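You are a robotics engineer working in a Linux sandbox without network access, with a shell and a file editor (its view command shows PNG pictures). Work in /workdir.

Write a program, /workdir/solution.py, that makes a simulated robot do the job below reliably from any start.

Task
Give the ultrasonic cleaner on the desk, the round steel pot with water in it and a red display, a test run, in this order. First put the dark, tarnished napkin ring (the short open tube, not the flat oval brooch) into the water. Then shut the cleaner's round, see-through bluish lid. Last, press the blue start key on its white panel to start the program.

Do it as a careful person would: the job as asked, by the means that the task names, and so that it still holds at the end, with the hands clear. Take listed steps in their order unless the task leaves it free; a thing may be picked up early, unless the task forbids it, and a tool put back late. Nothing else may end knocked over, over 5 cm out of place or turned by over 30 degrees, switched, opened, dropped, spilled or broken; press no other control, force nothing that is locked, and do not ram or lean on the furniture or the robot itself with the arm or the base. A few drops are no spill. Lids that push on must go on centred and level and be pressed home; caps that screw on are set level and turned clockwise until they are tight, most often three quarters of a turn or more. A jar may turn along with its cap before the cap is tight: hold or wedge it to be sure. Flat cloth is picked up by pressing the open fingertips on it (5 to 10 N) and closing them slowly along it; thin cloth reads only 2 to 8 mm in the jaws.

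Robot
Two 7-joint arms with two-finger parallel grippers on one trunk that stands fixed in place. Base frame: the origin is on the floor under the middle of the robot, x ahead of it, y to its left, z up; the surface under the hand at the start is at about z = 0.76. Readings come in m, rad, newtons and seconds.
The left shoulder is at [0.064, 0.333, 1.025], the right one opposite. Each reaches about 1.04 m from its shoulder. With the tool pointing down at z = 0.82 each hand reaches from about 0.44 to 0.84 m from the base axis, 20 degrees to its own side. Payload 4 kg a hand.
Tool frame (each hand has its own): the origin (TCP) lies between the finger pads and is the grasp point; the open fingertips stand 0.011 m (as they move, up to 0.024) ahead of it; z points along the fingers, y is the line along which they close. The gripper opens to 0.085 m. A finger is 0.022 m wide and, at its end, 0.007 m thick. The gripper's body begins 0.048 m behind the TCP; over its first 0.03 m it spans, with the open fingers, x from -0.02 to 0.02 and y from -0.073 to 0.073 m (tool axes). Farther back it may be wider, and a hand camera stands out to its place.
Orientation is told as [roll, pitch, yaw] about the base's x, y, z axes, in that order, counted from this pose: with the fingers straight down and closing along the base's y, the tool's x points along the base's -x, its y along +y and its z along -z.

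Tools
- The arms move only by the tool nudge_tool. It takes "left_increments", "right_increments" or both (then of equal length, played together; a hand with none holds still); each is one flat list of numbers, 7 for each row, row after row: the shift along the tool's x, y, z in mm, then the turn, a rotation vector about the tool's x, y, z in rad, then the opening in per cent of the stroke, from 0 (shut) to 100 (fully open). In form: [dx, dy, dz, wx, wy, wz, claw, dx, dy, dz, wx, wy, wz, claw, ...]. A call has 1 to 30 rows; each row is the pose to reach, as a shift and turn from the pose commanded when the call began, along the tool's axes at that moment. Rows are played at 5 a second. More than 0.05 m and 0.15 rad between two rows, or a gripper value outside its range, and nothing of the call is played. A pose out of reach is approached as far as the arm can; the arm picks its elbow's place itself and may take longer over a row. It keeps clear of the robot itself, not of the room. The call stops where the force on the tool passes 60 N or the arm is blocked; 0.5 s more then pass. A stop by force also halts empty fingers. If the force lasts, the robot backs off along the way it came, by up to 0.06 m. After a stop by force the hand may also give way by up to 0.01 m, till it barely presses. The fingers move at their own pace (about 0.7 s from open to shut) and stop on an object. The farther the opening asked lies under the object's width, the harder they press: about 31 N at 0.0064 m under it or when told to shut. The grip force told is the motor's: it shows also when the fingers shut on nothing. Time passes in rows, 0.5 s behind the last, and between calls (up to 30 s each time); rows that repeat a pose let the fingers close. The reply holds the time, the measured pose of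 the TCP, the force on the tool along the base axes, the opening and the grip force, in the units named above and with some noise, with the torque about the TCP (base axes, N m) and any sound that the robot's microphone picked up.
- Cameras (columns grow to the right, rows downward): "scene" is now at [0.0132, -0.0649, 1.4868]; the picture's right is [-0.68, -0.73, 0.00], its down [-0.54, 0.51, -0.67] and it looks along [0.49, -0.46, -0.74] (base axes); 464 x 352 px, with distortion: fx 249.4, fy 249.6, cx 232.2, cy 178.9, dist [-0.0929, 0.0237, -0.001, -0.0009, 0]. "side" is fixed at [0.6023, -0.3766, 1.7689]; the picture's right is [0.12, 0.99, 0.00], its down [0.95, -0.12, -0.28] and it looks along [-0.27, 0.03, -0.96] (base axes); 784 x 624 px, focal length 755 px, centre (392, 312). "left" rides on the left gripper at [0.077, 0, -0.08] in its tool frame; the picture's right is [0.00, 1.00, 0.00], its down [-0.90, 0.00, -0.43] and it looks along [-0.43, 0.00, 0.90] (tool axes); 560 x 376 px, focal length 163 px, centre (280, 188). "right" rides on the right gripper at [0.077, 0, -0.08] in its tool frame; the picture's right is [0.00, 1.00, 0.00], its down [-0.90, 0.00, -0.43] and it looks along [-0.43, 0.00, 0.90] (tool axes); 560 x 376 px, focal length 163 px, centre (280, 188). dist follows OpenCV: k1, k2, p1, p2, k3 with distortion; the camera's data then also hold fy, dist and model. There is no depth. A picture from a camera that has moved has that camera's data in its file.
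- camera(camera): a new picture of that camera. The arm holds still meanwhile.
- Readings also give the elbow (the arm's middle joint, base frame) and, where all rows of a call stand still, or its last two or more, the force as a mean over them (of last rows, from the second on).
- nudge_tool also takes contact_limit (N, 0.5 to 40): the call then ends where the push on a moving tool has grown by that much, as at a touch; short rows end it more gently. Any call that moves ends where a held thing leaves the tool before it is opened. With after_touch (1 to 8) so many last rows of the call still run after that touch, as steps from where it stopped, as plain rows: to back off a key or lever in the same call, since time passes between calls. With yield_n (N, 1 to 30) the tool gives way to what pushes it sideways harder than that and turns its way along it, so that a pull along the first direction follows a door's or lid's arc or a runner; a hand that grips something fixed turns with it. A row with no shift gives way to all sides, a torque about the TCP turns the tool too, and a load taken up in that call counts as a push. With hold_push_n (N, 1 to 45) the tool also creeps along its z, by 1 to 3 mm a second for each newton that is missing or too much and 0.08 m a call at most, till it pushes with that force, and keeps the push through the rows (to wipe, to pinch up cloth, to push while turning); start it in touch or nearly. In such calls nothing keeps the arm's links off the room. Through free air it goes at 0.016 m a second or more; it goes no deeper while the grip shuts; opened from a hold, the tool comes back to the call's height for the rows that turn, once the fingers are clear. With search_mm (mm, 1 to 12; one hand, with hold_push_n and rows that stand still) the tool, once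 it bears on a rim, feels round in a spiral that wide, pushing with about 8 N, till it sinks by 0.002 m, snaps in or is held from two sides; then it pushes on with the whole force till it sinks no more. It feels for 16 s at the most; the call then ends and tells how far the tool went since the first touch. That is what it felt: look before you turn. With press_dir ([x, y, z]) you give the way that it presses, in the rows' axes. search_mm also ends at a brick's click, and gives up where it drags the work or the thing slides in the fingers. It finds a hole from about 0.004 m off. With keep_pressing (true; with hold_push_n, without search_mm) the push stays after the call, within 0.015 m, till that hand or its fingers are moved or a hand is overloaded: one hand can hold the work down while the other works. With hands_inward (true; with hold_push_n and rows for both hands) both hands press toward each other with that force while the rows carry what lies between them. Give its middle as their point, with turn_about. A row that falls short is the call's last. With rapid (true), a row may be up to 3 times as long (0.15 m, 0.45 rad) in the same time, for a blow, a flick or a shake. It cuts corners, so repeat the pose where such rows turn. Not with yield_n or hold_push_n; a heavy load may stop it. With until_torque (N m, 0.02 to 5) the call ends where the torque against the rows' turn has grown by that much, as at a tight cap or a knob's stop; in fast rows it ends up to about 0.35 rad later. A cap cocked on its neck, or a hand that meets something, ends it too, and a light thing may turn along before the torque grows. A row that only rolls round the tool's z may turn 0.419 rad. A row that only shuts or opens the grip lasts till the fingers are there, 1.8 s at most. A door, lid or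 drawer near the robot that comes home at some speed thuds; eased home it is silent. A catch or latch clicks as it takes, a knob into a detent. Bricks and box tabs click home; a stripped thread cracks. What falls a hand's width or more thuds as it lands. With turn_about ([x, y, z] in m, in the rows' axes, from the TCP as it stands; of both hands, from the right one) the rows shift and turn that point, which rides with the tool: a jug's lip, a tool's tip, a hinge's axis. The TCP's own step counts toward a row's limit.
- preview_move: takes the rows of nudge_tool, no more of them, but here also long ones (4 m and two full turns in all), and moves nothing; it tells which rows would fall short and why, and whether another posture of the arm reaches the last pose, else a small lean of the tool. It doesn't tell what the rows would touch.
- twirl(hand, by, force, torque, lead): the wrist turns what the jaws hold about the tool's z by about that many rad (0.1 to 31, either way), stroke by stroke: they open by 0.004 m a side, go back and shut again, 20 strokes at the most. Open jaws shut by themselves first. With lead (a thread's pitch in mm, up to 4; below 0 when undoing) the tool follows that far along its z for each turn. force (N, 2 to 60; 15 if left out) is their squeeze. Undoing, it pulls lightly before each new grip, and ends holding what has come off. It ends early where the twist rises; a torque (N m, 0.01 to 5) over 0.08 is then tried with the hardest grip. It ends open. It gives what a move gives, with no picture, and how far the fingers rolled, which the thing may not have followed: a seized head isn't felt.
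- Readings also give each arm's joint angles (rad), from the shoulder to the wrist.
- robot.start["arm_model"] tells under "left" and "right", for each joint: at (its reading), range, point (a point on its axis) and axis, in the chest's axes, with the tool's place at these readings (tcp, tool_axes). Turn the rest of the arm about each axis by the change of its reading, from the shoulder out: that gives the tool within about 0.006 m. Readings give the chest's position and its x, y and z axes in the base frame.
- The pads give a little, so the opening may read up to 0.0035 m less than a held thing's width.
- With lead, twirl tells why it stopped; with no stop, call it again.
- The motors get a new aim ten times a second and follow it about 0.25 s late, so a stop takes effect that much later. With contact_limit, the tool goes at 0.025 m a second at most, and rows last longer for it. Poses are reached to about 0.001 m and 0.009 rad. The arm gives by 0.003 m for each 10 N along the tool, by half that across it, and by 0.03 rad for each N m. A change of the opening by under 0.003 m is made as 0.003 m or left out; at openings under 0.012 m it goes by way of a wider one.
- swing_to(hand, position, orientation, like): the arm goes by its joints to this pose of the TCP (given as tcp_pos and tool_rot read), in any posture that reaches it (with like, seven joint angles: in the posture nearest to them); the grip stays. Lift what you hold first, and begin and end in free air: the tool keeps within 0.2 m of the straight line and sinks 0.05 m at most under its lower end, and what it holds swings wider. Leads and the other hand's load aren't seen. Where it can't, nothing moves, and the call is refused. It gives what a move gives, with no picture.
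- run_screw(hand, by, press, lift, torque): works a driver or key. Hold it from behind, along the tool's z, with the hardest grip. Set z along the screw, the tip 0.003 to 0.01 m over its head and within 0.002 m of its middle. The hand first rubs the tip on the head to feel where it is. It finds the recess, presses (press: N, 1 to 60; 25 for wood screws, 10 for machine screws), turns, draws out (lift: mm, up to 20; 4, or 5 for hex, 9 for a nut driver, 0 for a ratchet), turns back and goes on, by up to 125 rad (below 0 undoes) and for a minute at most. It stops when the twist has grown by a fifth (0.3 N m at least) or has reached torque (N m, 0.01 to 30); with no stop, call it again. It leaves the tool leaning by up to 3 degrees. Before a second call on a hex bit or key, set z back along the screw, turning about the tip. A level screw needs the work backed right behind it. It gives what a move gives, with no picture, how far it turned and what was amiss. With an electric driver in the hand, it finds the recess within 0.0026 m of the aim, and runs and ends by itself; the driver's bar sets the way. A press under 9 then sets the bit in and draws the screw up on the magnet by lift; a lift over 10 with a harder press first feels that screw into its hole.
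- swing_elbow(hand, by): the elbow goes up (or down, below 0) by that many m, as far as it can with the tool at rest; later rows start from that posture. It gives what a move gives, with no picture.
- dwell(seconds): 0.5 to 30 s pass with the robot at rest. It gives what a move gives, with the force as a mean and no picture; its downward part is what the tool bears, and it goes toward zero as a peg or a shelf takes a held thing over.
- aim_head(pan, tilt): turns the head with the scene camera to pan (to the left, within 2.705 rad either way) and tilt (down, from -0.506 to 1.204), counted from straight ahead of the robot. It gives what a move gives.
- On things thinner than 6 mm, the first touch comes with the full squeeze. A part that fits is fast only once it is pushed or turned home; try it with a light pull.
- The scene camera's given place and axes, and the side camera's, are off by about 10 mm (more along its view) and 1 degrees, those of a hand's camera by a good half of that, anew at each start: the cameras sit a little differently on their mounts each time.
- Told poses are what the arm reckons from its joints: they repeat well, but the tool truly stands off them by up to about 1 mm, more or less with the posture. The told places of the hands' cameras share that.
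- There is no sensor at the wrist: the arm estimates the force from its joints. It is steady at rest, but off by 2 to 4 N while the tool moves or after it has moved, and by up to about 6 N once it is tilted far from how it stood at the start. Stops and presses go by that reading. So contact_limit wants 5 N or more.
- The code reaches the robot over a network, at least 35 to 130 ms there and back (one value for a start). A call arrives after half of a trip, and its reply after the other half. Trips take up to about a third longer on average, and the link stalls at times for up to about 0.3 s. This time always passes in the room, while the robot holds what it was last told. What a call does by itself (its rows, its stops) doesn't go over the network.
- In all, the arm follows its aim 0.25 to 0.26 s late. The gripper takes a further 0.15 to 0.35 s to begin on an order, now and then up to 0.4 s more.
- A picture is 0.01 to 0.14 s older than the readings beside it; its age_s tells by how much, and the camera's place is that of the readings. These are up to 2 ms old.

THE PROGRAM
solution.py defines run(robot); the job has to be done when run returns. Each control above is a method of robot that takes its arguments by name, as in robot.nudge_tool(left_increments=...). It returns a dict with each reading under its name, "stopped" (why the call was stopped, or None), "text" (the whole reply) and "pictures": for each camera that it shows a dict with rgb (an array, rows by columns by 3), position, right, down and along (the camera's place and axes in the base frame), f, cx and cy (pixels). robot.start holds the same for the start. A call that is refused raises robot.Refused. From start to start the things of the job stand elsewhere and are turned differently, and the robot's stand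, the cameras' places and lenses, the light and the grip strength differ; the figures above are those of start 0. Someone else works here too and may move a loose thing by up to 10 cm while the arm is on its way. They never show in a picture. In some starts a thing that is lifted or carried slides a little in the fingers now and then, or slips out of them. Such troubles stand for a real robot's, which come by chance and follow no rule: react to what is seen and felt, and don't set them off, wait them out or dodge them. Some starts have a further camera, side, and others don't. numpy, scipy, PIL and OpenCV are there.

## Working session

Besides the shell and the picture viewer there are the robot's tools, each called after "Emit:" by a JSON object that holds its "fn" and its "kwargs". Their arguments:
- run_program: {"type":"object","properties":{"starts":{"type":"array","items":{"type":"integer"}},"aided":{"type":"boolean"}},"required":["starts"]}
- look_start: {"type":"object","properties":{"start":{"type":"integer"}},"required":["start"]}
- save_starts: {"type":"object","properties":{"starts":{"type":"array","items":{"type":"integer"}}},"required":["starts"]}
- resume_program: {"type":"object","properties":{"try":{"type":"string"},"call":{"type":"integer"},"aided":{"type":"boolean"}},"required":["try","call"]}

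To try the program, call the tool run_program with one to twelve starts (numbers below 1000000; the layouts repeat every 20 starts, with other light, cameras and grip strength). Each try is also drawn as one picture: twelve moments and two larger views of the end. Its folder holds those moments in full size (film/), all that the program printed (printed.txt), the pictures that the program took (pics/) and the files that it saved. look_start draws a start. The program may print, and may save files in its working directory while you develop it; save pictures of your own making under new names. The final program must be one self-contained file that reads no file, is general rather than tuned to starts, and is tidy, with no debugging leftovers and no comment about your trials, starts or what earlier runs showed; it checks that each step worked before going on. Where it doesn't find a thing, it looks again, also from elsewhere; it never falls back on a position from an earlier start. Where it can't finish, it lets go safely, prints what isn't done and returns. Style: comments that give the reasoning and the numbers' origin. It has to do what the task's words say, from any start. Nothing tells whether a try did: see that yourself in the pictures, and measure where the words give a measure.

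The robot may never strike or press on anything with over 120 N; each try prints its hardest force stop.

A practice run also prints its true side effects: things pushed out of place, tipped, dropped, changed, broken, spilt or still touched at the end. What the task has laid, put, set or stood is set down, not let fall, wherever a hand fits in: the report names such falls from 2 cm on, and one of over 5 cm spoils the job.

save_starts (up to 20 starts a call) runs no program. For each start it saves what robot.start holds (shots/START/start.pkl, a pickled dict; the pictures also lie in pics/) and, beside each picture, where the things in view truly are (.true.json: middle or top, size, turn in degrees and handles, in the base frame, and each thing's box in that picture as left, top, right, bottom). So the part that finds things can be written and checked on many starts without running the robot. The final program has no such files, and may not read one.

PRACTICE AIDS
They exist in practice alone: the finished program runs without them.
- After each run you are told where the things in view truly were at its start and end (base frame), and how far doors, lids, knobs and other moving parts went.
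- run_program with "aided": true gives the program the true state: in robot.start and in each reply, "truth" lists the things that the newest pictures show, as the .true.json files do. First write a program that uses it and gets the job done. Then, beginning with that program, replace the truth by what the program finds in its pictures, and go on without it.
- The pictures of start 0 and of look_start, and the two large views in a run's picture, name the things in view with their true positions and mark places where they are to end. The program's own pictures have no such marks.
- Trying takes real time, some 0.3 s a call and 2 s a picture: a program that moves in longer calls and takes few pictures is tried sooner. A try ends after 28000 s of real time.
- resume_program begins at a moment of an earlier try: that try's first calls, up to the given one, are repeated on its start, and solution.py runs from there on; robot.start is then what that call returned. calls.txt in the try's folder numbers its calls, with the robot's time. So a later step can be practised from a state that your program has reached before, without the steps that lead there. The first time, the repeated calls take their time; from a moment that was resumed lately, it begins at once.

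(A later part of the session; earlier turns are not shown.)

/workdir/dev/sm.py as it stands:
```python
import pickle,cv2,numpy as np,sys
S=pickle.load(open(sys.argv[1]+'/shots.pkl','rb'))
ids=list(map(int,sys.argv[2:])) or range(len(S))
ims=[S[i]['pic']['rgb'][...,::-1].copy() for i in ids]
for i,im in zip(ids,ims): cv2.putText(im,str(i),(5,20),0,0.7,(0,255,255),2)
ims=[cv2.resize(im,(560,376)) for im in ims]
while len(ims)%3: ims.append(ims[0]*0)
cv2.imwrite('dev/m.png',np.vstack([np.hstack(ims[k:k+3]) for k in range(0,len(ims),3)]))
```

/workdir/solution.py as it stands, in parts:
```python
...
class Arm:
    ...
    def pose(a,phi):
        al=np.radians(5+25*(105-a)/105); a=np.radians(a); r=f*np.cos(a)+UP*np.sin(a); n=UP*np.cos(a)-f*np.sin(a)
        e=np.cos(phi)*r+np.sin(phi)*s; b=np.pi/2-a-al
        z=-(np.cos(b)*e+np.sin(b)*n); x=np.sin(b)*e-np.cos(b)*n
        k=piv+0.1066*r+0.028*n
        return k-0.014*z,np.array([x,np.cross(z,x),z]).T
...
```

View /workdir/dev/m.png

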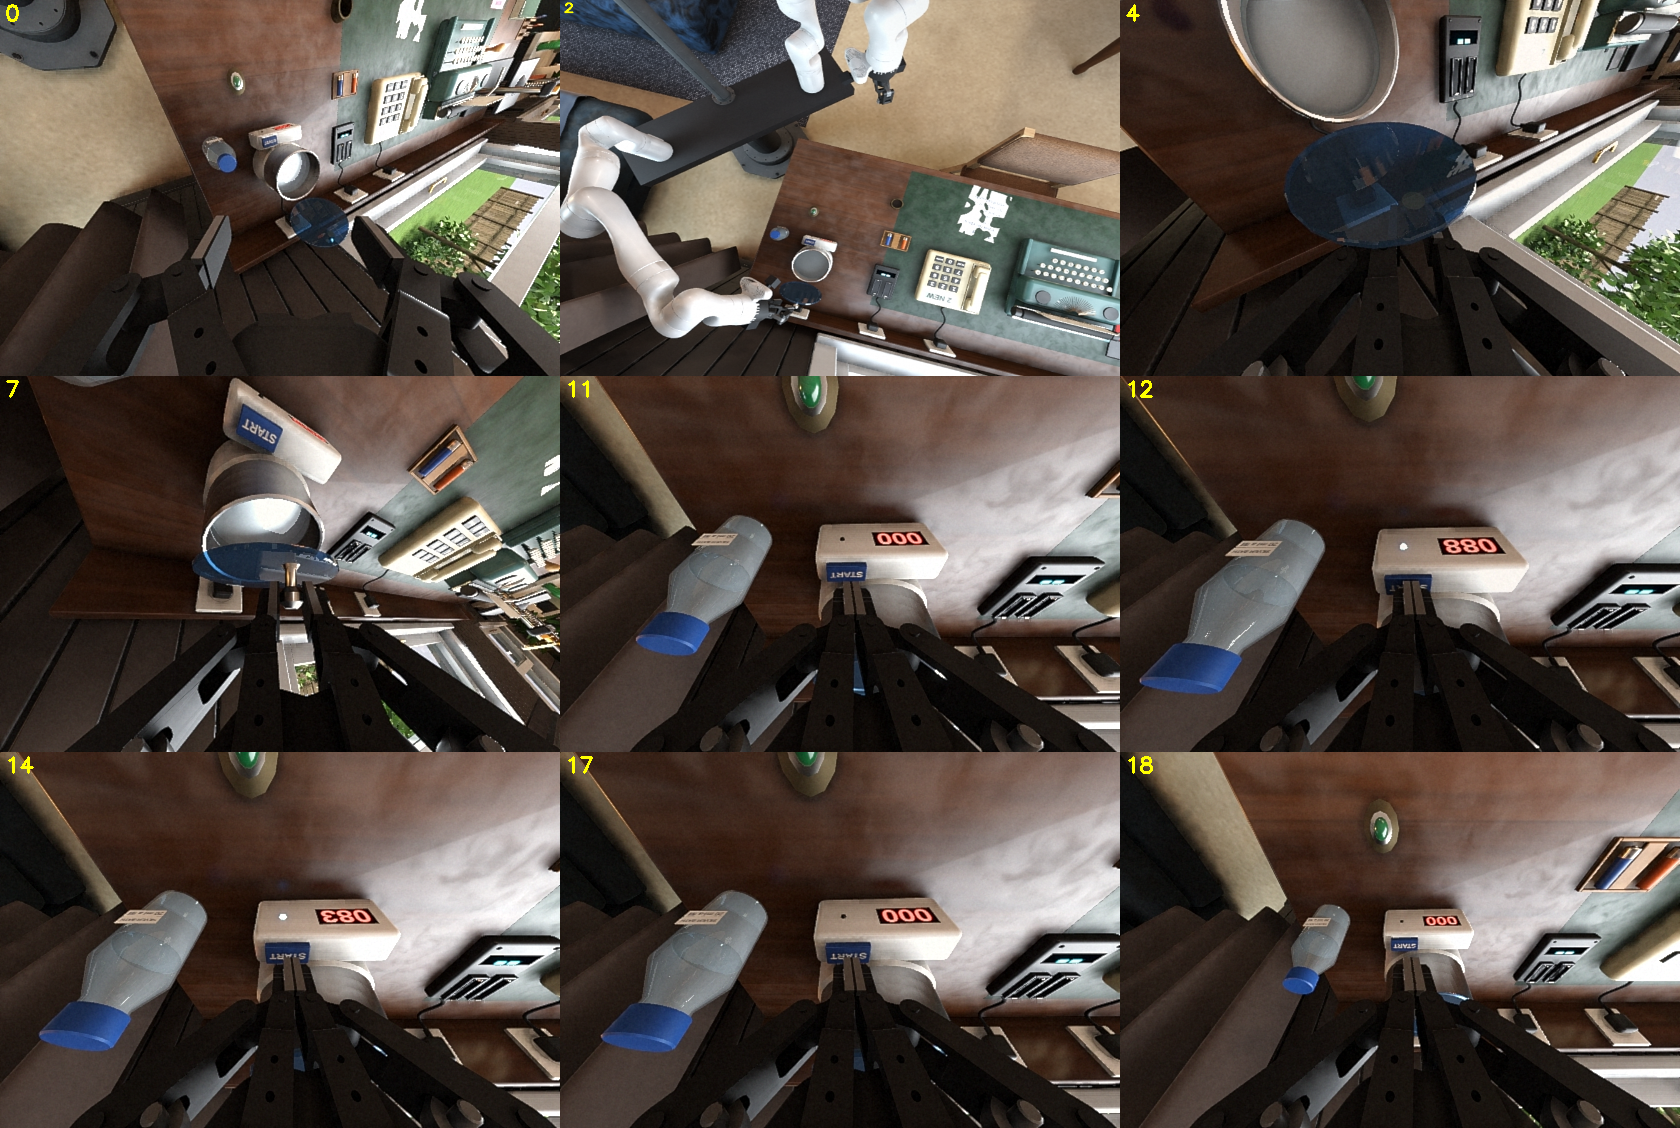

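```bash
cd /workdir; cat > dev/ov1.py <<'E'
import pickle,cv2,numpy as np,json
def proj(p,X):
    d=(X-p['position'])@np.array([p['right'],p['down'],p['along']]).T
    return (d[...,:2]/np.maximum(d[...,2:],1e-3)*p['f']+[p['cx'],p['cy']]).astype('f4')
def ortho(p,c,z,w=1.2,n=520):
    fa=np.radians(-225); f=np.array([np.cos(fa),np.sin(fa),0]); s=np.cross([0,0,1],f)
    g=(np.arange(n)-n/2+.5)*w/n
    a,b=np.meshgrid(g+0.2,g); X=np.array([c[0],c[1],z])+a[...,None]*s+b[...,None]*f
    im=cv2.remap(p['rgb'][...,::-1].copy(),proj(p,X),None,cv2.INTER_CUBIC); im=(255*(im/255.)**0.55).astype('u1')
    for k in range(-8,9):
        u=int(n/2+(k*0.1-0.2)*n/w); v=int(n/2+k*0.1*n/w)
        for kk in range(-8,9):
            cv2.circle(im,(u,int(n/2+kk*0.1*n/w)),1,(0,255,255),-1)
        cv2.putText(im,str(k),(u,10),0,0.4,(0,255,255)); cv2.putText(im,str(k),(0,v),0,0.4,(0,255,255))
    return im
S=lambda i:pickle.load(open(f'shots/{i}/start.pkl','rb'))['pictures']
cv2.imwrite('dev/m.png',np.hstack([ortho(S(3)['right'],(0.696,-0.045),0.0),ortho(S(15)['side'],(0.767,-0.045),0.76),ortho(S(16)['right'],(0.731,-0.081),0.0)]))
E
python3 dev/ov1.py
```

```text
(no output)
```

View /workdir/dev/m.png

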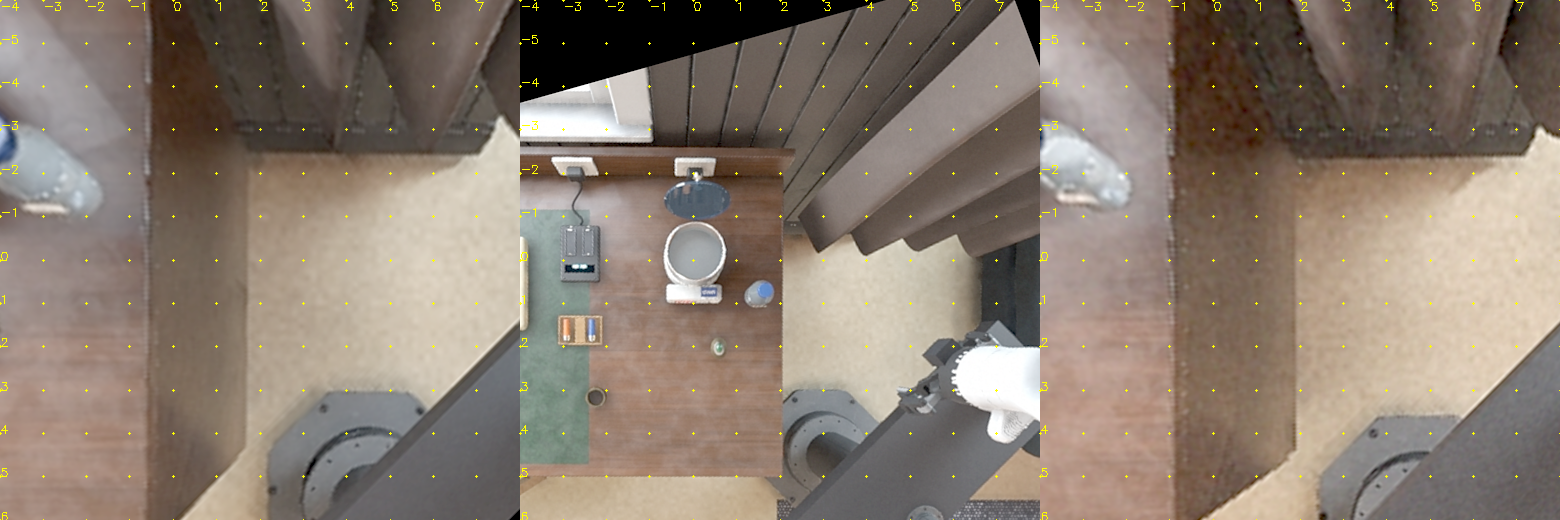

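```bash
cd /workdir; mkdir -p src; cat > src/a_head.py <<'E'
"""Test run of the ultrasonic cleaner: ring into the water, lid shut, start key pressed.

Everything is found with the hand cameras, as they alone come close enough and are always
there. Known shapes are fitted to their pictures, and each camera's mount is worked out anew
from pictures taken in several poses. Lengths are in m, angles in rad, places in the base frame.
"""
import itertools

import cv2
import numpy as np
from scipy.optimize import least_squares
from scipy.spatial.transform import Rotation

UP = np.array([0.0, 0.0, 1.0])
DESK = 0.76                 # the work surface, from the robot's description

# The cleaner, measured on the appliance. Places are (front, side, height): from the pot's
# axis toward the panel, along the panel toward the key's end, and over the desk.
RIM_IN, RIM_OUT, RIM_TOP = 0.058, 0.062, 0.125
TANK_FLOOR = 0.065
PANEL, PANEL_HALF = np.array([0.078, 0.0, 0.060]), np.array([0.016, 0.058])
KEY, KEY_HALF = np.array([0.078, 0.032, 0.066]), np.array([0.010, 0.018])
LAMP = np.array([0.094, 0.032, 0.033])
HINGE = np.array([-0.066, 0.0, 0.128])
LID_MIDDLE, LID_RADIUS = 0.068, 0.064   # the first from the hinge
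LID_OPEN = np.radians(105)              # its stop
KNOB_OUT, KNOB_OFF = 0.1066, 0.028      # the knob's head: from the hinge, and off the lid
KNOB_WIDTH = 0.018
BACK_ROOM = 0.19            # it stands with its back to the wall; its plug is this far behind

# The napkin ring and the bottle, measured likewise.
RING_IN, RING_OUT, RING_HEIGHT = 0.0185, 0.022, 0.025
CAP_RADIUS, BOTTLE_RADIUS, BOTTLE_TOP = 0.0155, 0.026, 0.128

# The robot, from its description and its arm model.
STROKE = 0.085
HAND_LENGTH = 0.3095        # from the wrist's bend to the TCP
ARM_REACH = 0.715           # shoulder to wrist: 0.735 when straight, less a margin for the elbow
CAMERA = np.array([0.077, 0.0, -0.08])
FINGER_HALF = 0.011
TRAVEL = DESK + 0.31        # a TCP this high takes the whole hand over the open lid (0.26)


class Unfinished(Exception):
    """A step could not be done; the text says why."""


# ---------------------------------------------------------------- geometry

def turn(vector):
    return Rotation.from_rotvec(vector).as_matrix()


def heading(angle):
    return np.array([np.cos(angle), np.sin(angle), 0.0])


def bearing(vector):
    return np.arctan2(vector[1], vector[0])


def wrap(angle):
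    return (angle + np.pi) % (2 * np.pi) - np.pi


def at_height(point, z):
    return np.array([point[0], point[1], z])


def tool_axes(camera_side, lean):
    """Fingers down, the camera toward the given bearing; then the fingers are swung
    toward the level vector `lean` by its length."""
    return turn(np.cross(lean, UP)) @ turn(camera_side * UP) @ np.diag([1.0, -1.0, -1.0])


def side_and_lean(axes):
    """The reverse of tool_axes."""
    level = at_height(axes[:, 2], 0.0)
    lean = level / max(np.linalg.norm(level), 1e-9) * np.arccos(np.clip(-axes[2, 2], -1, 1))
    return bearing(turn(np.cross(UP, lean)) @ axes[:, 0]), lean


def tip_ahead(opening):
    """The fingers swing on 0.0575 m links, so their tips run from 0.011 to 0.024 ahead of the TCP."""
    return np.sqrt(0.0575 ** 2 - (opening / 2 - 0.0055) ** 2) - 0.033


class Cleaner:
    """Where the cleaner stands, which way its panel faces, and how far its lid is open."""

    def __init__(self, x, y, facing, lid=LID_OPEN):
        self.pose, self.lid = np.array([x, y, facing]), lid
        self.foot, self.axes = np.array([x, y, DESK]), turn(facing * UP)
        self.front, self.side = self.axes[:, 0], self.axes[:, 1]

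    def place(self, local):
        return self.foot + np.asarray(local) @ self.axes.T

    def local(self, points):
        return (points - self.foot) @ self.axes


def lid_axes(angle):
    """In the cleaner's axes: from the hinge along the lid, along the hinge, and out of the lid's top."""
    return turn([0.0, -angle, 0.0])

E
cat > src/b_arm.py <<'E'

# ---------------------------------------------------------------- the arms

class Arm:
    """One arm, moved by poses in the base frame, with its camera."""

    TOLD_ZERO = np.diag([-1.0, 1.0, -1.0])      # the tool's axes when tool_rot reads zero

    def __init__(self, robot, hand):
        self.robot, self.hand = robot, hand
        self.sign = 1 if hand == "left" else -1
        self.shoulder = np.array([0.06, 0.33 * self.sign, 1.025])
        self.mount = np.zeros(6)    # the camera's true shift and turn from its told pose
        self.calibrated = False
        self.aimed_opening = STROKE
        self.note(robot.start)

    def note(self, reply):
        self.pos = np.array(reply[self.hand + "_tcp_pos"])
        told = Rotation.from_euler("xyz", reply[self.hand + "_tool_rot"])
        self.axes = told.as_matrix() @ self.TOLD_ZERO
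        self.opening = reply[self.hand + "_gripper_width"]
        return reply

    def outward(self, pos):
        return bearing(pos - self.shoulder)

    def twist(self, pos, axes):
        """The camera's bearing from 'away from the shoulder': about what the last joint reads."""
        return wrap(side_and_lean(axes)[0] - self.outward(pos))

    def stretch(self, pos, axes):
        return np.linalg.norm(pos - HAND_LENGTH * axes[:, 2] - self.shoulder)

    def within_reach(self, pos, axes):
        """The axes, leant away from the shoulder as little as it takes to reach pos."""
        step = turn(0.01 * np.cross(heading(self.outward(pos)), UP))
        while self.stretch(pos, axes) > ARM_REACH and axes[2, 2] < -0.3:
            axes = step @ axes
        return axes

    def posed(self, pos, twist, lean=(0.0, 0.0, 0.0)):
        return self.within_reach(pos, tool_axes(self.outward(pos) + twist, np.asarray(lean)))

    def line(self, start, end, step=0.03):
        """Poses along a straight line. The twist is run through as a number, so that the
        wrist never takes the short way round into its stop."""
        (p0, a0), (p1, a1) = start, end
        t0, t1 = self.twist(p0, a0), self.twist(p1, a1)
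        l0, l1 = side_and_lean(a0)[1], side_and_lean(a1)[1]
        swing = abs(t1 - t0) + abs(wrap(self.outward(p1) - self.outward(p0))) + np.linalg.norm(l1 - l0)
        count = int(np.ceil(max(np.linalg.norm(p1 - p0) / step, swing / 0.1, 1)))
        poses = []
        for t in np.arange(1, count + 1) / count:
            pos = p0 + t * (p1 - p0)
            poses.append((pos, self.posed(pos, t0 + t * (t1 - t0), l0 + t * (l1 - l0))))
        return poses

    def play(self, poses, **options):
        """Runs through the poses, 30 rows to a call, up to the first stop; gives the last reply."""
        claw = 100 * self.aimed_opening / STROKE
        for first in range(0, len(poses), 30):
            rows = []
            for pos, axes in poses[first:first + 30]:
                rows += [*(1000 * (pos - self.pos) @ self.axes),
                         *Rotation.from_matrix(self.axes.T @ axes).as_rotvec(), claw]
            increments = {self.hand + "_increments": [float(value) for value in rows]}
            reply = self.note(self.robot.nudge_tool(**increments, **options))
            if reply["stopped"]:
                break
        return reply

    def go(self, pos, axes=None, step=0.03, **options):
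        end = pos, self.axes if axes is None else axes
        return self.play(self.line((self.pos, self.axes), end, step), **options)

    def grip(self, opening):
        self.aimed_opening = opening
        claw = float(100 * opening / STROKE)
        self.note(self.robot.nudge_tool(**{self.hand + "_increments": [0.0] * 6 + [claw]}))

    def rise(self, z=TRAVEL):
        if self.pos[2] < z - 0.005:
            self.go(at_height(self.pos, z))

    def travel(self, pos, axes):
        """Up, then across over everything on the desk."""
        self.rise()
        if self.go(pos, axes)["stopped"] or np.linalg.norm(self.pos - pos) > 0.02:
            self.swing(pos, axes)

    def swing(self, pos, axes):
        """A move by the joints, which also puts the arm in its plain elbow-up posture."""
        like = [-self.sign * self.outward(pos), 0.3, 0.0, 1.4, 0.0, 1.1, -self.sign * self.twist(pos, axes)]
        told = Rotation.from_matrix(axes @ self.TOLD_ZERO).as_euler("xyz")
        try:
            self.note(self.robot.swing_to(hand=self.hand, position=pos.tolist(), orientation=told.tolist(),
                                          like=[float(angle) for angle in like]))
        except self.robot.Refused:
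            self.go(pos, axes)

    def home(self):
        """High before its own shoulder, out of the other arm's way. The lean of 0.44 makes up
        for the camera's slant, so that it looks straight down on the desk."""
        pos = np.array([0.38, 0.30 * self.sign, DESK + 0.39])
        return pos, tool_axes(0.0, 0.44 * heading(0.0))

    def park(self):
        if np.linalg.norm(self.pos - self.home()[0]) > 0.02:
            self.aimed_opening = STROKE
            self.travel(*self.home())

    def look(self):
        return View(self.robot.camera(camera=self.hand)["pictures"][self.hand], self)

    def look_at(self, target, twist=0.0, lean=0.25, sideways=0.0):
        """A picture from travel height, with the target in the part that the fingers leave free."""
        out = self.outward(target)
        axes = tool_axes(out + twist, lean * heading(out) + sideways * heading(out + np.pi / 2))
        for _ in range(3):      # leaning for reach moves the camera, which changes the reach
            sight = axes @ [-0.2, 0.0, 1.0]
            camera_z = TRAVEL + (axes @ CAMERA)[2]
            pos = target + sight * (camera_z - target[2]) / sight[2] - axes @ CAMERA
            axes = self.within_reach(pos, axes)
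        self.rise()
        self.aimed_opening = STROKE
        self.travel(pos, axes)
        return self.look()

E
cat > src/d_plan.py <<'E'

# ---------------------------------------------------------------- keeping clear

def hand_balls(opening):
    """The hand as balls (x, y, z, radius) in the tool's axes. The fingers' balls come first."""
    half, tip, part = opening / 2, tip_ahead(opening), opening / STROKE
    knuckle = np.array([half + 0.024, tip - 0.051])
    crank = np.array([0.056 + 0.007 * part, -0.064 - 0.023 * part])
    balls = []
    for x, y in itertools.product((-1, 1), repeat=2):
        balls += [(0.007 * x, (half + 0.004) * y, tip - back, 0.004) for back in (0.004, 0.018, 0.032)]
        for t in (0.0, 0.33, 0.67, 1.0):
            wide, along = knuckle + t * (crank - knuckle)
            balls.append((0.009 * x, wide * y, along, 0.008))
    balls += [(0.0, 0.02 * y, -0.066, 0.021) for y in (-1, 0, 1)]                       # palm
    balls += [(0.0, 0.0, z, 0.04) for z in (-0.11, -0.13)]                              # flange
    balls += [(0.0, 0.0, z, 0.048) for z in (-0.17, -0.21, -0.26, -0.31)]               # wrist
    balls += [(0.082, 0.0, -0.09, 0.032)]                                               # camera
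    balls += [(0.052, 0.025 * y, -0.165, 0.027) for y in (-1, 1)]                       # wrist's bulge
    return np.array(balls)


def outside(*excess):
    """Distance from a solid, given by how far a point lies beyond each of its bounds."""
    excess = np.array(excess)
    return np.linalg.norm(np.maximum(excess, 0), axis=0) + np.minimum(excess.max(axis=0), 0)


def clearance(poses, opening, cleaner, bottle, tips=True):
    """The least gap between the hand in these poses and the cleaner, the bottle and the wall."""
    balls = hand_balls(opening)
    if not tips:
        balls = balls[balls[:, 2] < 0]
    points = np.concatenate([pos + balls[:, :3] @ axes.T for pos, axes in poses])
    local = cleaner.local(points)
    front, side, height = local.T
    radius = np.hypot(front, side)
    along, across, off = ((local - HINGE) @ lid_axes(cleaner.lid)).T
    gaps = [outside(radius - RIM_OUT, RIM_IN - radius, height - RIM_TOP),
            outside(*(abs(local - PANEL)[:, :2] - PANEL_HALF).T, height - KEY[2]),
            outside(np.hypot(along - LID_MIDDLE, across) - LID_RADIUS, abs(off) - 0.004),
            outside(np.hypot(along - KNOB_OUT, across) - KNOB_WIDTH / 2, -off, off - KNOB_OFF - 0.005),
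            front + BACK_ROOM]
    if bottle is not None:
        gaps.append(outside(np.linalg.norm((points - bottle)[:, :2], axis=1) - BOTTLE_RADIUS, height - BOTTLE_TOP))
    return (np.min(gaps, axis=0) - np.tile(balls[:, 3], len(poses))).min()


def shaft(arm, pos, axes):
    """Poses on the way straight up from this one."""
    places = [pos + rise * UP for rise in (0.0, 0.015, 0.03, 0.05, 0.075, 0.1, 0.13, 0.16, 0.2)]
    return [(place, arm.within_reach(place, axes)) for place in places]


def lean_of(axes):
    return np.arccos(np.clip(-axes[2, 2], -1, 1))


# The ring is taken by its wall, one finger in its bore: round its outside the knuckles would
# spread as wide as the pot. The flat inner pad bears on its edges, at BORE_TOUCH from the axis.
BORE_TOUCH = np.sqrt(RING_IN ** 2 - FINGER_HALF ** 2)
WALL_MIDDLE = (BORE_TOUCH + RING_OUT) / 2
WALL_OPENING = 0.028        # puts the inner finger in the middle of the bore
RELEASE_OPENING = 0.018     # frees the wall and still fits the pot
TIP_LIFT = 0.008            # fingertips over the ring's foot: a deep grip that spares the desk
TWISTS = np.radians(np.arange(-120, 121, 15))


def plan_pick(arm, ring, cleaner, bottle, clutter):
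    """The pose that takes the ring's wall with most room, least lean and bare desk under the
    outer finger; also the side of the tool (+1 or -1 along its y) that the ring is on."""
    leans = [np.zeros(3)] + [size * heading(way) for size in (0.2, 0.4) for way in np.arange(8) * np.pi / 4]
    options = []
    for twist, side, lean in itertools.product(TWISTS, (-1, 1), leans):
        axes = arm.posed(ring + 0.04 * UP, twist, lean)
        out = -side * heading(bearing(axes[:, 1]))
        # Leaning fingers cross the wall's middle halfway down their hold.
        hold = (RING_HEIGHT - TIP_LIFT) / 2
        pos = ring + WALL_MIDDLE * out + (TIP_LIFT + hold) * UP - (tip_ahead(0.01) - hold) * axes[:, 2]
        room = clearance(shaft(arm, pos, axes), WALL_OPENING, cleaner, bottle)
        cost = (-100 * min(room, 0.005) - 60 * min(room, 0.02) + 2 * lean_of(axes) + 2 * abs(axes[2, 1])
                + 0.05 * abs(twist) + clutter(ring + (WALL_MIDDLE + WALL_OPENING / 2 + 0.004) * out))
        options.append((cost, room, pos, axes, side))
    _, room, pos, axes, side = min(options, key=lambda option: option[0])
    if room < 0.001:
        raise Unfinished("there is no room for the hand at the ring")
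    return pos, axes, side


def plan_set_down(arm, held, cleaner, bottle):
    """The pose that stands the ring on the tank's floor near its middle, with most room.
    `held` is the ring's foot in the tool's axes."""
    floor = cleaner.place([0.0, 0.0, TANK_FLOOR])
    shifts = [np.zeros(3)] + [size * heading(way) for size in (0.008, 0.015) for way in np.arange(12) * np.pi / 6]
    options = []
    for twist, shift in itertools.product(TWISTS, shifts):
        axes = arm.posed(floor + shift + 0.03 * UP, twist)
        for _ in range(2):
            pos = floor + shift - axes @ held + RING_OUT * np.sin(lean_of(axes)) * UP
            axes = arm.posed(pos, twist)
        room = clearance(shaft(arm, pos, axes), RELEASE_OPENING, cleaner, bottle)
        turning = abs(twist - arm.twist(arm.pos, arm.axes))
        options.append((-100 * room + 10 * np.linalg.norm(shift) + lean_of(axes) + 0.05 * turning, room, pos, axes))
    _, room, pos, axes = min(options, key=lambda option: option[0])
    if room < 0.001:
        raise Unfinished("there is no room for the hand in the pot")
    return pos, axes


def knob_pose(cleaner, angle, slant):
    """The hand on the knob with the lid at this angle. The jaws' line turns with the lid and
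    stays square to the knob, which pivots between the pads, so the hand can stay nearly upright.
    `slant` lays the hand over along the hinge, for reach. The camera is on the panel's side."""
    out, hinge, off = (cleaner.axes @ lid_axes(angle)).T
    inward = np.cos(slant) * out + np.sin(slant) * hinge
    # Fingers 0.1 rad toward the back at first (more would touch the lid's edge), 0.45 at last.
    lift = np.pi / 2 - angle - (0.45 - 0.35 * angle / LID_OPEN)
    z = -np.cos(lift) * inward - np.sin(lift) * off
    x = np.sin(lift) * inward - np.cos(lift) * off
    knob = cleaner.place(HINGE) + KNOB_OUT * out + KNOB_OFF * off
    return knob - 0.014 * z, np.column_stack([x, np.cross(z, x), z])    # pads 0.01 past its middle


def plan_lid(arms, cleaner):
    """The arm and the least slant with which the knob's whole arc is in reach."""
    for slant in sorted(np.radians(np.arange(-54, 55, 3)), key=abs):
        arc = [knob_pose(cleaner, angle, slant) for angle in np.linspace(0, cleaner.lid, 8)]
        for arm in sorted(arms, key=lambda one: one.stretch(*arc[-1])):
            if all(arm.stretch(*pose) < ARM_REACH - 0.003 and abs(arm.twist(*pose)) < 2.7 for pose in arc):
                return arm, slant
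    raise Unfinished("the lid's knob is out of reach")


def plan_press(arm, cleaner, bottle):
    """The shut fingers on the key. They lean in from the front, so that the hand clears the pot
    and the camera sees the lamp; the lower edge of their tips does the pressing."""
    spot = cleaner.place(KEY + [0.003, 0.003, 0.0])     # a little off the middle, away from the pot
    options = []
    for swivel, lean, slant in itertools.product((0.0, -0.3, 0.3), (0.4, 0.55), (0.0, -0.2, 0.2, -0.4, 0.4)):
        axes = tool_axes(cleaner.pose[2] + swivel, -lean * cleaner.front + slant * cleaner.side)
        pos = spot - axes @ [FINGER_HALF, 0.0, tip_ahead(0.0)]
        if arm.stretch(pos, axes) < ARM_REACH and abs(arm.twist(pos, axes)) < 2.7:
            room = clearance(shaft(arm, pos, axes), 0.0, cleaner, bottle, tips=False)
            options.append((-200 * min(room, 0.008) + abs(swivel) + lean + abs(slant), room, pos, axes))
    if not options or min(options, key=lambda option: option[0])[1] < 0.001:
        raise Unfinished("the hand cannot get at the start key")
    return min(options, key=lambda option: option[0])[2:]

E
cat > dev/c_stub.py <<'E'
import pickle
np.set_printoptions(precision=4,suppress=True,linewidth=200)
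SHOTS=[]; TRUTH={}
class View:
    def __init__(s,pic,arm): SHOTS.append(dict(pic=pic,hand=arm.hand,tag=TAG[0],truth=dict(TRUTH),pos=arm.pos,axes=arm.axes,opening=arm.opening))
TAG=['']
class Spy:
    def __init__(s,r): s.r=r; s.start=r.start; s.Refused=r.Refused; s.up(r.start)
    def up(s,r):
        for t in r.get('truth') or []: TRUTH[t['name']]=t
        return r
    def __getattr__(s,n):
        def f(**k):
            r=s.up(getattr(s.r,n)(**k))
            x=[l for l in r['text'].split('\n') if l.startswith('heard')]
            if r['stopped'] or x: print('   [%s]'%TAG[0],(r['stopped'] or '')[:110],x)
            return r
        return f
E
cat > dev/e4.py <<'E'
def true_cleaner():
    t=TRUTH['ultrasonic bath']; return Cleaner(*t['top'][:2],np.radians(t['yaw']-90),np.radians(TRUTH['ultrasonic cleaner lid']['now']))
def survey(arm,cl):
    TAG[0]='survey'
    t=cl.place([0.06,0,0.06])
    for tw,lean,sw in((0,0.45,0),(1.4,0.15,0.25),(0.5,0.0,-0.1),(-1.4,0.15,-0.25),(-0.5,0.3,0.25)): arm.look_at(t,tw,lean,sw)
def run(robot):
    robot=Spy(robot)
    try: job(robot)
    except Unfinished as e: print('UNF',e)
    finally: pickle.dump(SHOTS,open('shots.pkl','wb'))
def job(robot):
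    arms=[Arm(robot,h) for h in('left','right')]
    TAG[0]='home'
    for a in sorted(arms,key=lambda a:a.sign*a.pos[1]): a.swing(*a.home())
    for a in arms: a.look()
    cl=true_cleaner(); ring=at_height(TRUTH['napkin ring']['centre'],DESK)
    arm=min(arms,key=lambda a:max(np.linalg.norm(p-a.shoulder) for p in(ring,cl.place([0,0,0.065]))))
    survey(arm,cl)
    for attempt in range(3):
        TAG[0]='ring'; arm.look_at(ring,lean=0.1)
        cl=true_cleaner(); bottle=np.array(TRUTH['silver cleaner bottle']['centre']); ring=at_height(TRUTH['napkin ring']['centre'],DESK)
        pos,axes,side=plan_pick(arm,ring,cl,bottle,lambda p:0)
        arm.aimed_opening=WALL_OPENING; TAG[0]='hover'
        top=at_height(pos,TRAVEL); arm.travel(top,arm.within_reach(top,axes)); arm.go(pos+0.06*UP,axes); arm.look()
        if np.linalg.norm((ring-TRUTH['napkin ring']['centre'])[:2])>0.002: print('MOVED',ring,TRUTH['napkin ring']['centre']); continue
        TAG[0]='down'; arm.go(pos,axes,step=0.005,contact_limit=7); arm.grip(0.0); w=arm.opening; TAG[0]='held'; 
        held=(ring-arm.pos)@arm.axes
        arm.go(at_height(arm.pos,0.95)); arm.look()
        print(arm.hand,'lean %.2f w %.4f %.4f'%(lean_of(axes),w,arm.opening),'held',held,'true',(TRUTH['napkin ring']['centre']-arm.pos)@arm.axes,TRUTH['napkin ring']['tilt'])
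        if arm.opening<0.003: print('LOST'); continue
        pos,axes=plan_set_down(arm,np.array([0,side*WALL_MIDDLE,tip_ahead(0.01)+TIP_LIFT]),cl,bottle)
        TAG[0]='carry'; path=arm.line((arm.pos,arm.axes),(at_height(pos,0.95),axes)); room=clearance(path,0.007,cl,bottle)
        arm.play(path); arm.look()
        if arm.opening<0.003: print('LOST'); continue
        TAG[0]='set'; arm.go(pos+0.02*UP,axes,step=0.005,contact_limit=7); arm.go(pos-0.012*UP,axes,step=0.002,contact_limit=5)
        print('room %.3f %.3f lean %.2f dz %.4f w %.4f'%(room,clearance(shaft(arm,pos,axes),RELEASE_OPENING,cl,bottle),lean_of(axes),arm.pos[2]-pos[2],arm.opening))
        arm.grip(RELEASE_OPENING); arm.go(arm.pos+0.04*UP,step=0.01); TAG[0]='inpot'; arm.look_at(cl.place([0,0,0.08]),arm.twist(arm.pos,arm.axes),0.0)
        print('ring',cl.local(np.array(TRUTH['napkin ring']['centre'])),TRUTH['napkin ring']['tilt']); break
    a2,slant=plan_lid(arms,cl)
    if a2 is not arm: arm.park()
    arm=a2; survey(arm,cl); cl=true_cleaner(); TAG[0]='knob'
    pos,axes=knob_pose(cl,cl.lid,slant); arm.aimed_opening=0.04; pre=pos-0.06*axes[:,2]
    arm.travel(at_height(pre,TRAVEL),axes); arm.go(pre,axes); arm.look(); arm.go(pos,axes,step=0.005,contact_limit=7); arm.grip(0.016); w=arm.opening
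    TAG[0]='arc'; arm.play([knob_pose(cl,a,slant) for a in np.radians(np.r_[np.arange(102,10,-4),np.arange(9,-1,-1.5)])])
    w2=arm.opening; arm.grip(0.04); arm.go(arm.pos-0.05*arm.axes[:,2]); TAG[0]='shut'
    arm.look_at(cl.place([0.04,0,0.1]),arm.twist(arm.pos,arm.axes),0.1); c2=true_cleaner(); print(arm.hand,'slant %.2f w %.4f %.4f lid'%(slant,w,w2),c2.lid,'moved',c2.pose-cl.pose); cl=c2
    pos,axes=plan_press(arm,cl,bottle); arm.aimed_opening=0.0; TAG[0]='key0'
    top=at_height(pos,TRAVEL); arm.travel(top,arm.within_reach(top,axes)); arm.go(pos+0.04*UP,axes); arm.go(pos+0.012*UP,axes,step=0.005,contact_limit=7); arm.look()
    TAG[0]='key1'; arm.go(pos-0.012*UP,axes,step=0.002,contact_limit=8); dz=arm.pos[2]-pos[2]; arm.go(pos+0.012*UP,axes); arm.look(); arm.look()
    print('key dz %.4f'%dz); TAG[0]='end'; arm.park()
E
cat src/a_head.py src/b_arm.py dev/c_stub.py src/d_plan.py dev/e4.py > solution.py
```

```text
(no output)
```

Emit:
{"fn": "run_program", "kwargs": {"starts": [15,12,1], "aided": true}}

```text
start 15: the program ran to its end; ended at 135 s after 64 calls; force stops 0; side effects: none; picture: runs/006_start15/film.png
truly, at the start (base frame, m): napkin ring middle [0.702, 0.333, 0.773], turned -139.0 degrees; ultrasonic bath top [0.767, -0.045, 0.825], turned -135.0 degrees; ultrasonic cleaner lid middle [0.827, -0.105, 0.954], turned to 105.0 degrees (shut 0.0, open 105.0); ultrasonic cleaner start key middle [0.689, -0.013, 0.823], slid to -0.0 (shut 0.0, open 0.003); silver cleaner cap middle [0.607, -0.091, 0.881], turned -135.0 degrees; silver cleaner bottle middle [0.607, -0.091, 0.823], turned -135.0 degrees
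truly, at the end (base frame, m): napkin ring middle [0.78, -0.045, 0.838], turned -126.0 degrees; ultrasonic bath top [0.767, -0.045, 0.825], turned -135.0 degrees; ultrasonic cleaner lid middle [0.765, -0.044, 0.89], turned to -0.0 degrees (shut 0.0, open 105.0); ultrasonic cleaner start key middle [0.689, -0.013, 0.823], slid to -0.0 (shut 0.0, open 0.003); silver cleaner cap middle [0.607, -0.091, 0.881], turned -135.0 degrees
truly, parts that move: ultrasonic cleaner lid turns from 0 (shut) to 105 (open) degrees: 105 at the start, -0 to 105 on the way, -0 at the end; ultrasonic cleaner start key slides from 0 (shut) to 3 (open) mm: -0 at the start, -0 to 2.1 on the way, -0 at the end; telephone key erase slides from 0 (shut) to 3 (open) mm: -0 at the start, -0 to -0 on the way, -0 at the end; telephone key nine slides from 0 (shut) to 3 (open) mm: -0 at the start, -0 to -0 on the way, -0 at the end; telephone key zero slides from 0 (shut) to 3 (open) mm: -0 at the start, -0 to -0 on the way, -0 at the end; telephone key six slides from 0 (shut) to 3 (open) mm: -0 at the start, -0 to -0 on the way, -0 at the end; telephone key eight slides from 0 (shut) to 3 (open) mm: -0 at the start, -0 to -0 on the way, -0 at the end; telephone key play slides from 0 (shut) to 3 (open) mm: -0 at the start, -0 to -0 on the way, -0 at the end
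left lean 0.00 w 0.0072 0.0072 held [ 0.0005 -0.0193  0.032 ] true [-0.0004 -0.0189  0.0188] 0
   [set] stopped in row 14 (left hand): the force on the tool changed by as much as was asked; the commanded pose now l []
room 0.037 0.013 lean 0.37 dz -0.0005 w 0.0072
ring [-0.0092 -0.0092  0.078 ] 0
   [arc]  ['heard: thud']
right slant 0.52 w 0.0175 0.0175 lid -0.0 moved [0. 0. 0.]
   [key1] stopped in row 11 (right hand): the force on the tool changed by as much as was asked; the commanded pose now  ['heard: click']
key dz -0.0020

start 12: the program ran to its end; ended at 146 s after 74 calls; force stops 0; side effects: none; picture: runs/006_start12/film.png
truly, at the start (base frame, m): napkin ring middle [0.797, 0.088, 0.773], turned 13.0 degrees; ultrasonic bath top [0.731, -0.01, 0.825], turned -135.0 degrees; ultrasonic cleaner lid middle [0.791, -0.07, 0.954], turned to 105.0 degrees (shut 0.0, open 105.0); ultrasonic cleaner start key middle [0.653, 0.023, 0.823], slid to -0.0 (shut 0.0, open 0.003); silver cleaner cap middle [0.572, -0.056, 0.881], turned -135.0 degrees; brooch middle [0.547, 0.089, 0.767], turned 135.0 degrees; silver cleaner bottle middle [0.572, -0.056, 0.823], turned -135.0 degrees
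truly, at the end (base frame, m): napkin ring middle [0.858, 0.108, 0.773], turned -128.0 degrees; ultrasonic bath top [0.731, -0.01, 0.825], turned -135.0 degrees; ultrasonic cleaner lid middle [0.73, -0.008, 0.89], turned to -0.0 degrees (shut 0.0, open 105.0); ultrasonic cleaner start key middle [0.653, 0.022, 0.823], slid to -0.0 (shut 0.0, open 0.003); silver cleaner cap middle [0.572, -0.056, 0.881], turned -135.0 degrees
truly, parts that move: ultrasonic cleaner lid turns from 0 (shut) to 105 (open) degrees: 105 at the start, -0 to 105 on the way, -0 at the end; ultrasonic cleaner start key slides from 0 (shut) to 3 (open) mm: -0 at the start, -0 to 1.6 on the way, -0 at the end; telephone key erase slides from 0 (shut) to 3 (open) mm: -0 at the start, -0 to -0 on the way, -0 at the end; telephone key three slides from 0 (shut) to 3 (open) mm: -0 at the start, -0 to -0 on the way, -0 at the end; telephone key six slides from 0 (shut) to 3 (open) mm: -0 at the start, -0 to -0 on the way, -0 at the end; telephone key nine slides from 0 (shut) to 3 (open) mm: -0 at the start, -0 to -0 on the way, -0 at the end; desk right side top drawer slides from 0 (shut) to 449 (open) mm: 0 at the start, 0 to 0 on the way, 0 at the end
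MOVED [0.797 0.088 0.76 ] [0.834, 0.128, 0.773]
left lean 0.30 w 0.0092 0.0092 held [-0.0043 -0.0183  0.0313] true [-0.0013 -0.017   0.0183] 5
   [carry] stopped in row 4 (left hand): the held thing left the tool; the commanded pose is now the measured one ['heard: thud']
LOST
   [down] stopped in row 11 (left hand): the force on the tool changed by as much as was asked; the commanded pose now l []
left lean 0.36 w 0.0000 0.0000 held [-0.0121 -0.0181  0.0502] true [-0.0628 -0.0015  0.1663] 180
LOST
right slant 0.47 w 0.0176 0.0176 lid -0.0 moved [0. 0. 0.]
   [key1] stopped in row 13 (right hand): the force on the tool changed by as much as was asked; the commanded pose now  ['heard: click']
key dz -0.0023

start 1: the program ran to its end; ended at 137 s after 63 calls; force stops 0; side effects: none; picture: runs/006_start1/film.png
truly, at the start (base frame, m): napkin ring middle [0.595, -0.025, 0.773], turned -124.0 degrees; ultrasonic bath top [0.731, -0.081, 0.825], turned -135.0 degrees; ultrasonic cleaner lid middle [0.791, -0.141, 0.954], turned to 105.0 degrees (shut 0.0, open 105.0); ultrasonic cleaner start key middle [0.653, -0.048, 0.823], slid to -0.0 (shut 0.0, open 0.003); silver cleaner cap middle [0.572, -0.127, 0.881], turned -135.0 degrees; silver cleaner bottle middle [0.572, -0.127, 0.823], turned -135.0 degrees
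truly, at the end (base frame, m): napkin ring middle [0.722, -0.093, 0.838], turned -123.0 degrees; ultrasonic bath top [0.731, -0.081, 0.825], turned -135.0 degrees; ultrasonic cleaner lid middle [0.73, -0.08, 0.89], turned to -0.0 degrees (shut 0.0, open 105.0); ultrasonic cleaner start key middle [0.654, -0.048, 0.823], slid to -0.0 (shut 0.0, open 0.003); silver cleaner cap middle [0.572, -0.127, 0.881], turned -135.0 degrees; silver cleaner bottle middle [0.572, -0.127, 0.823], turned -135.0 degrees
truly, parts that move: ultrasonic cleaner lid turns from 0 (shut) to 105 (open) degrees: 105 at the start, -0 to 105 on the way, -0 at the end; ultrasonic cleaner start key slides from 0 (shut) to 3 (open) mm: -0 at the start, -0 to 2.5 on the way, -0 at the end; desk right side top drawer slides from 0 (shut) to 449 (open) mm: 0 at the start, 0 to 0 on the way, 0 at the end
right lean 0.00 w 0.0073 0.0073 held [-0.0004 -0.0172  0.0321] true [ 0.0006 -0.0183  0.0195] 0
   [set] stopped in row 16 (right hand): the force on the tool changed by as much as was asked; the commanded pose now  []
room 0.040 0.012 lean 0.06 dz -0.0016 w 0.0073
ring [-0.0021  0.0148  0.078 ] 0
   [arc]  ['heard: thud']
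right slant 0.42 w 0.0177 0.0177 lid -0.0 moved [0. 0. 0.]
   [key1] stopped in row 11 (right hand): the force on the tool changed by as much as was asked; the commanded pose now  ['heard: click']
key dz -0.0024
```

```bash
cd /workdir; python3 -c "
import pickle
S=pickle.load(open('runs/006_start12/shots.pkl','rb')); print([(i,s['tag']) for i,s in enumerate(S)])
print([(s['tag'],s['truth']['napkin ring']['centre'],s['pos'].round(3)) for s in S[6:16]])"; python3 dev/sm.py runs/006_start12 0 1 3 5 8 10 11 12 14
```

```text
[(0, 'home'), (1, 'home'), (2, 'survey'), (3, 'survey'), (4, 'survey'), (5, 'survey'), (6, 'survey'), (7, 'ring'), (8, 'hover'), (9, 'ring'), (10, 'hover'), (11, 'held'), (12, 'carry'), (13, 'ring'), (14, 'hover'), (15, 'held'), (16, 'survey'), (17, 'survey'), (18, 'survey'), (19, 'survey'), (20, 'survey'), (21, 'knob'), (22, 'shut'), (23, 'key0'), (24, 'key1'), (25, 'key1')]
[('survey', [0.797, 0.088, 0.773], array([0.584, 0.013, 1.071])), ('ring', [0.797, 0.088, 0.773], array([0.685, 0.124, 1.07 ])), ('hover', [0.834, 0.128, 0.773], array([0.809, 0.104, 0.853])), ('ring', [0.836, 0.13, 0.773], array([0.684, 0.125, 1.071])), ('hover', [0.836, 0.13, 0.773], array([0.828, 0.112, 0.853])), ('held', [0.836, 0.129, 0.932], array([0.826, 0.114, 0.95 ])), ('carry', [0.855, 0.127, 0.78], array([0.813, 0.094, 0.95 ])), ('ring', [0.855, 0.127, 0.78], array([0.699, 0.165, 1.07 ])), ('hover', [0.855, 0.127, 0.78], array([0.845, 0.109, 0.851])), ('held', [0.858, 0.108, 0.773], array([0.844, 0.11 , 0.95 ]))]
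```

View /workdir/dev/m.png

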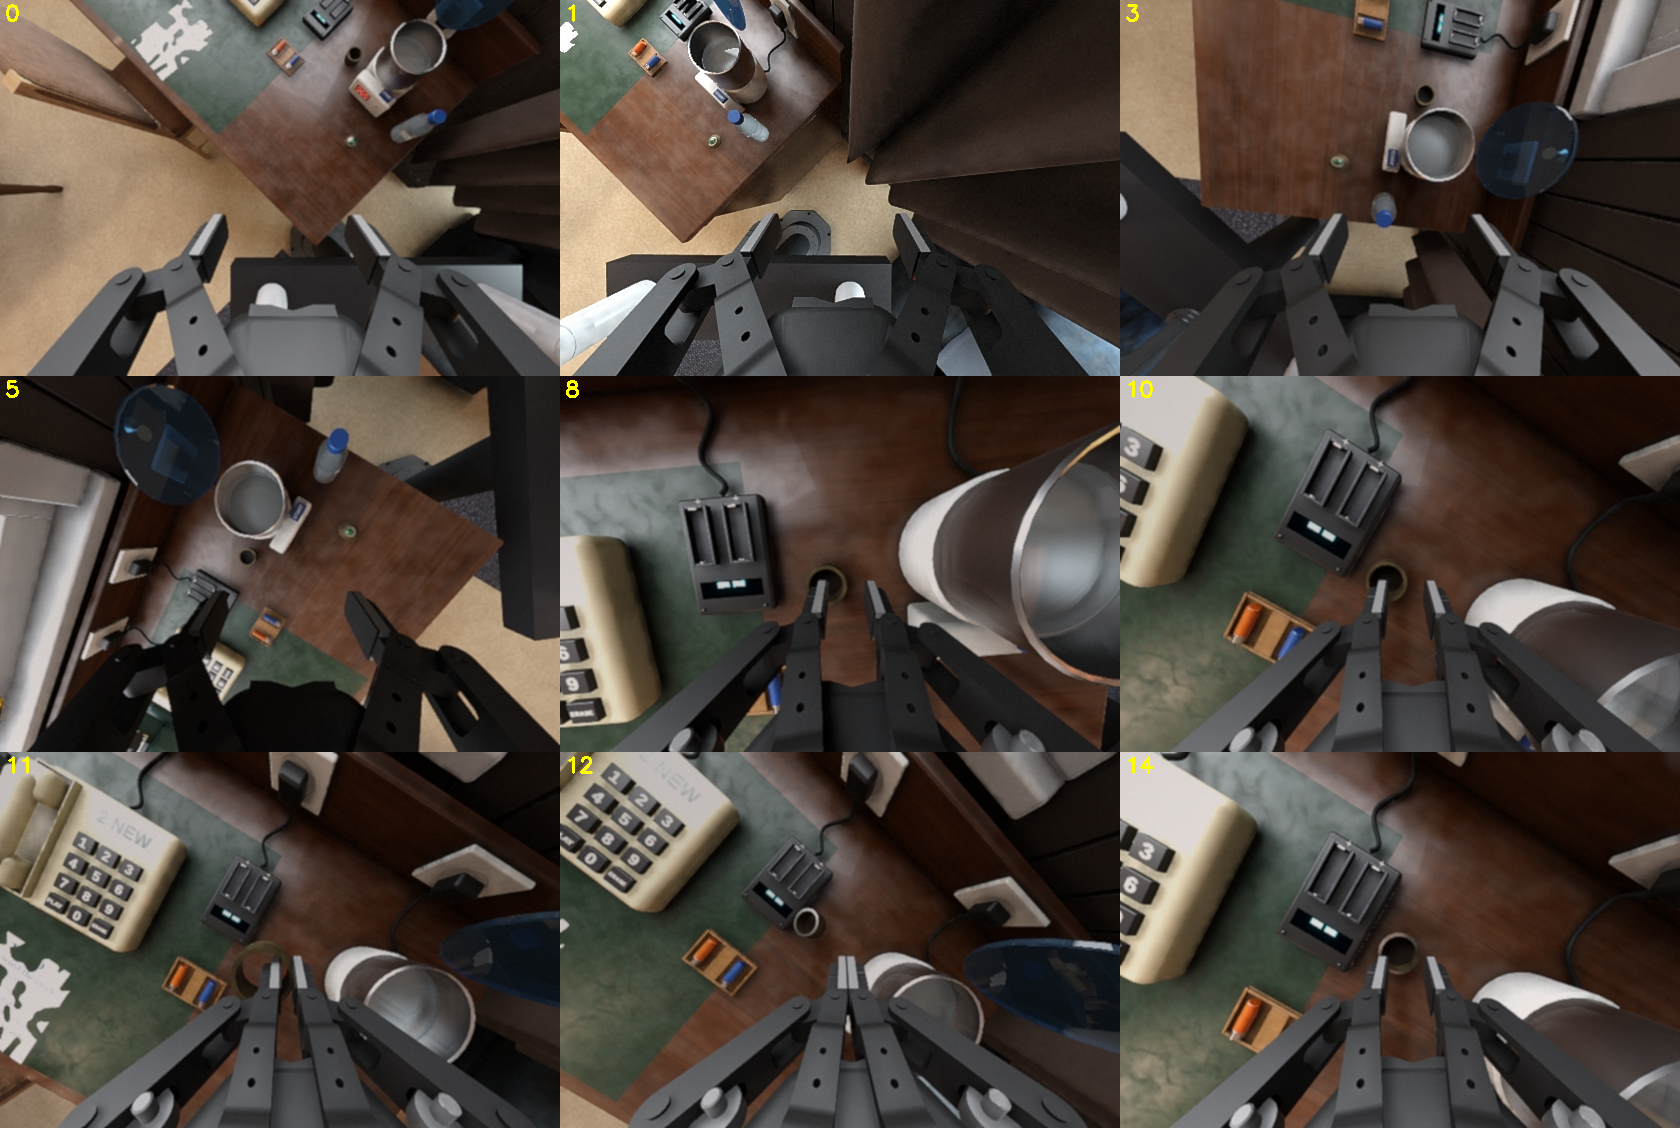

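```bash
cd /workdir; python3 - <<'E'
import re
s=open('src/b_arm.py').read()
s=s.replace('''The lean of 0.44 makes up
        for the camera's slant, so that it looks straight down on the desk."""''','''The camera slants back by
        0.44; with a lean of 0.65 it sees the desk from under the hand to beyond the arm's reach."""''').replace("0.44 * heading(0.0)","0.65 * heading(0.0)")
open('src/b_arm.py','w').write(s)
s=open('dev/e4.py').read()
s=s.replace("arm.go(pos+0.06*UP,axes); arm.look()","arm.go(pos+0.10*UP,axes); arm.look(); arm.go(pos+0.055*UP,axes); TAG[0]='hover2'; arm.look()")
s=s.replace("np.r_[np.arange(102,10,-4),np.arange(9,-1,-1.5)]","np.r_[np.arange(102,8,-4),np.arange(7,4,-1.5),np.arange(3,-0.5,-0.3)]")
s=s.replace("for attempt in range(3)","for attempt in range(5)")
open('dev/e4.py','w').write(s)
s=open('dev/c_stub.py').read()
s=s.replace("if r['stopped'] or x: print('   [%s]'%TAG[0],(r['stopped'] or '')[:110],x)","if (r['stopped'] and TAG[0] not in('set','key1')) or (x and TAG[0]!='key1') or 'left the' in (r['stopped'] or ''): print('   [%s]'%TAG[0],(r['stopped'] or '')[:70],x)")
open('dev/c_stub.py','w').write(s)
E
cat src/a_head.py src/b_arm.py dev/c_stub.py src/d_plan.py dev/e4.py > solution.py
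```

```text
(no output)
```

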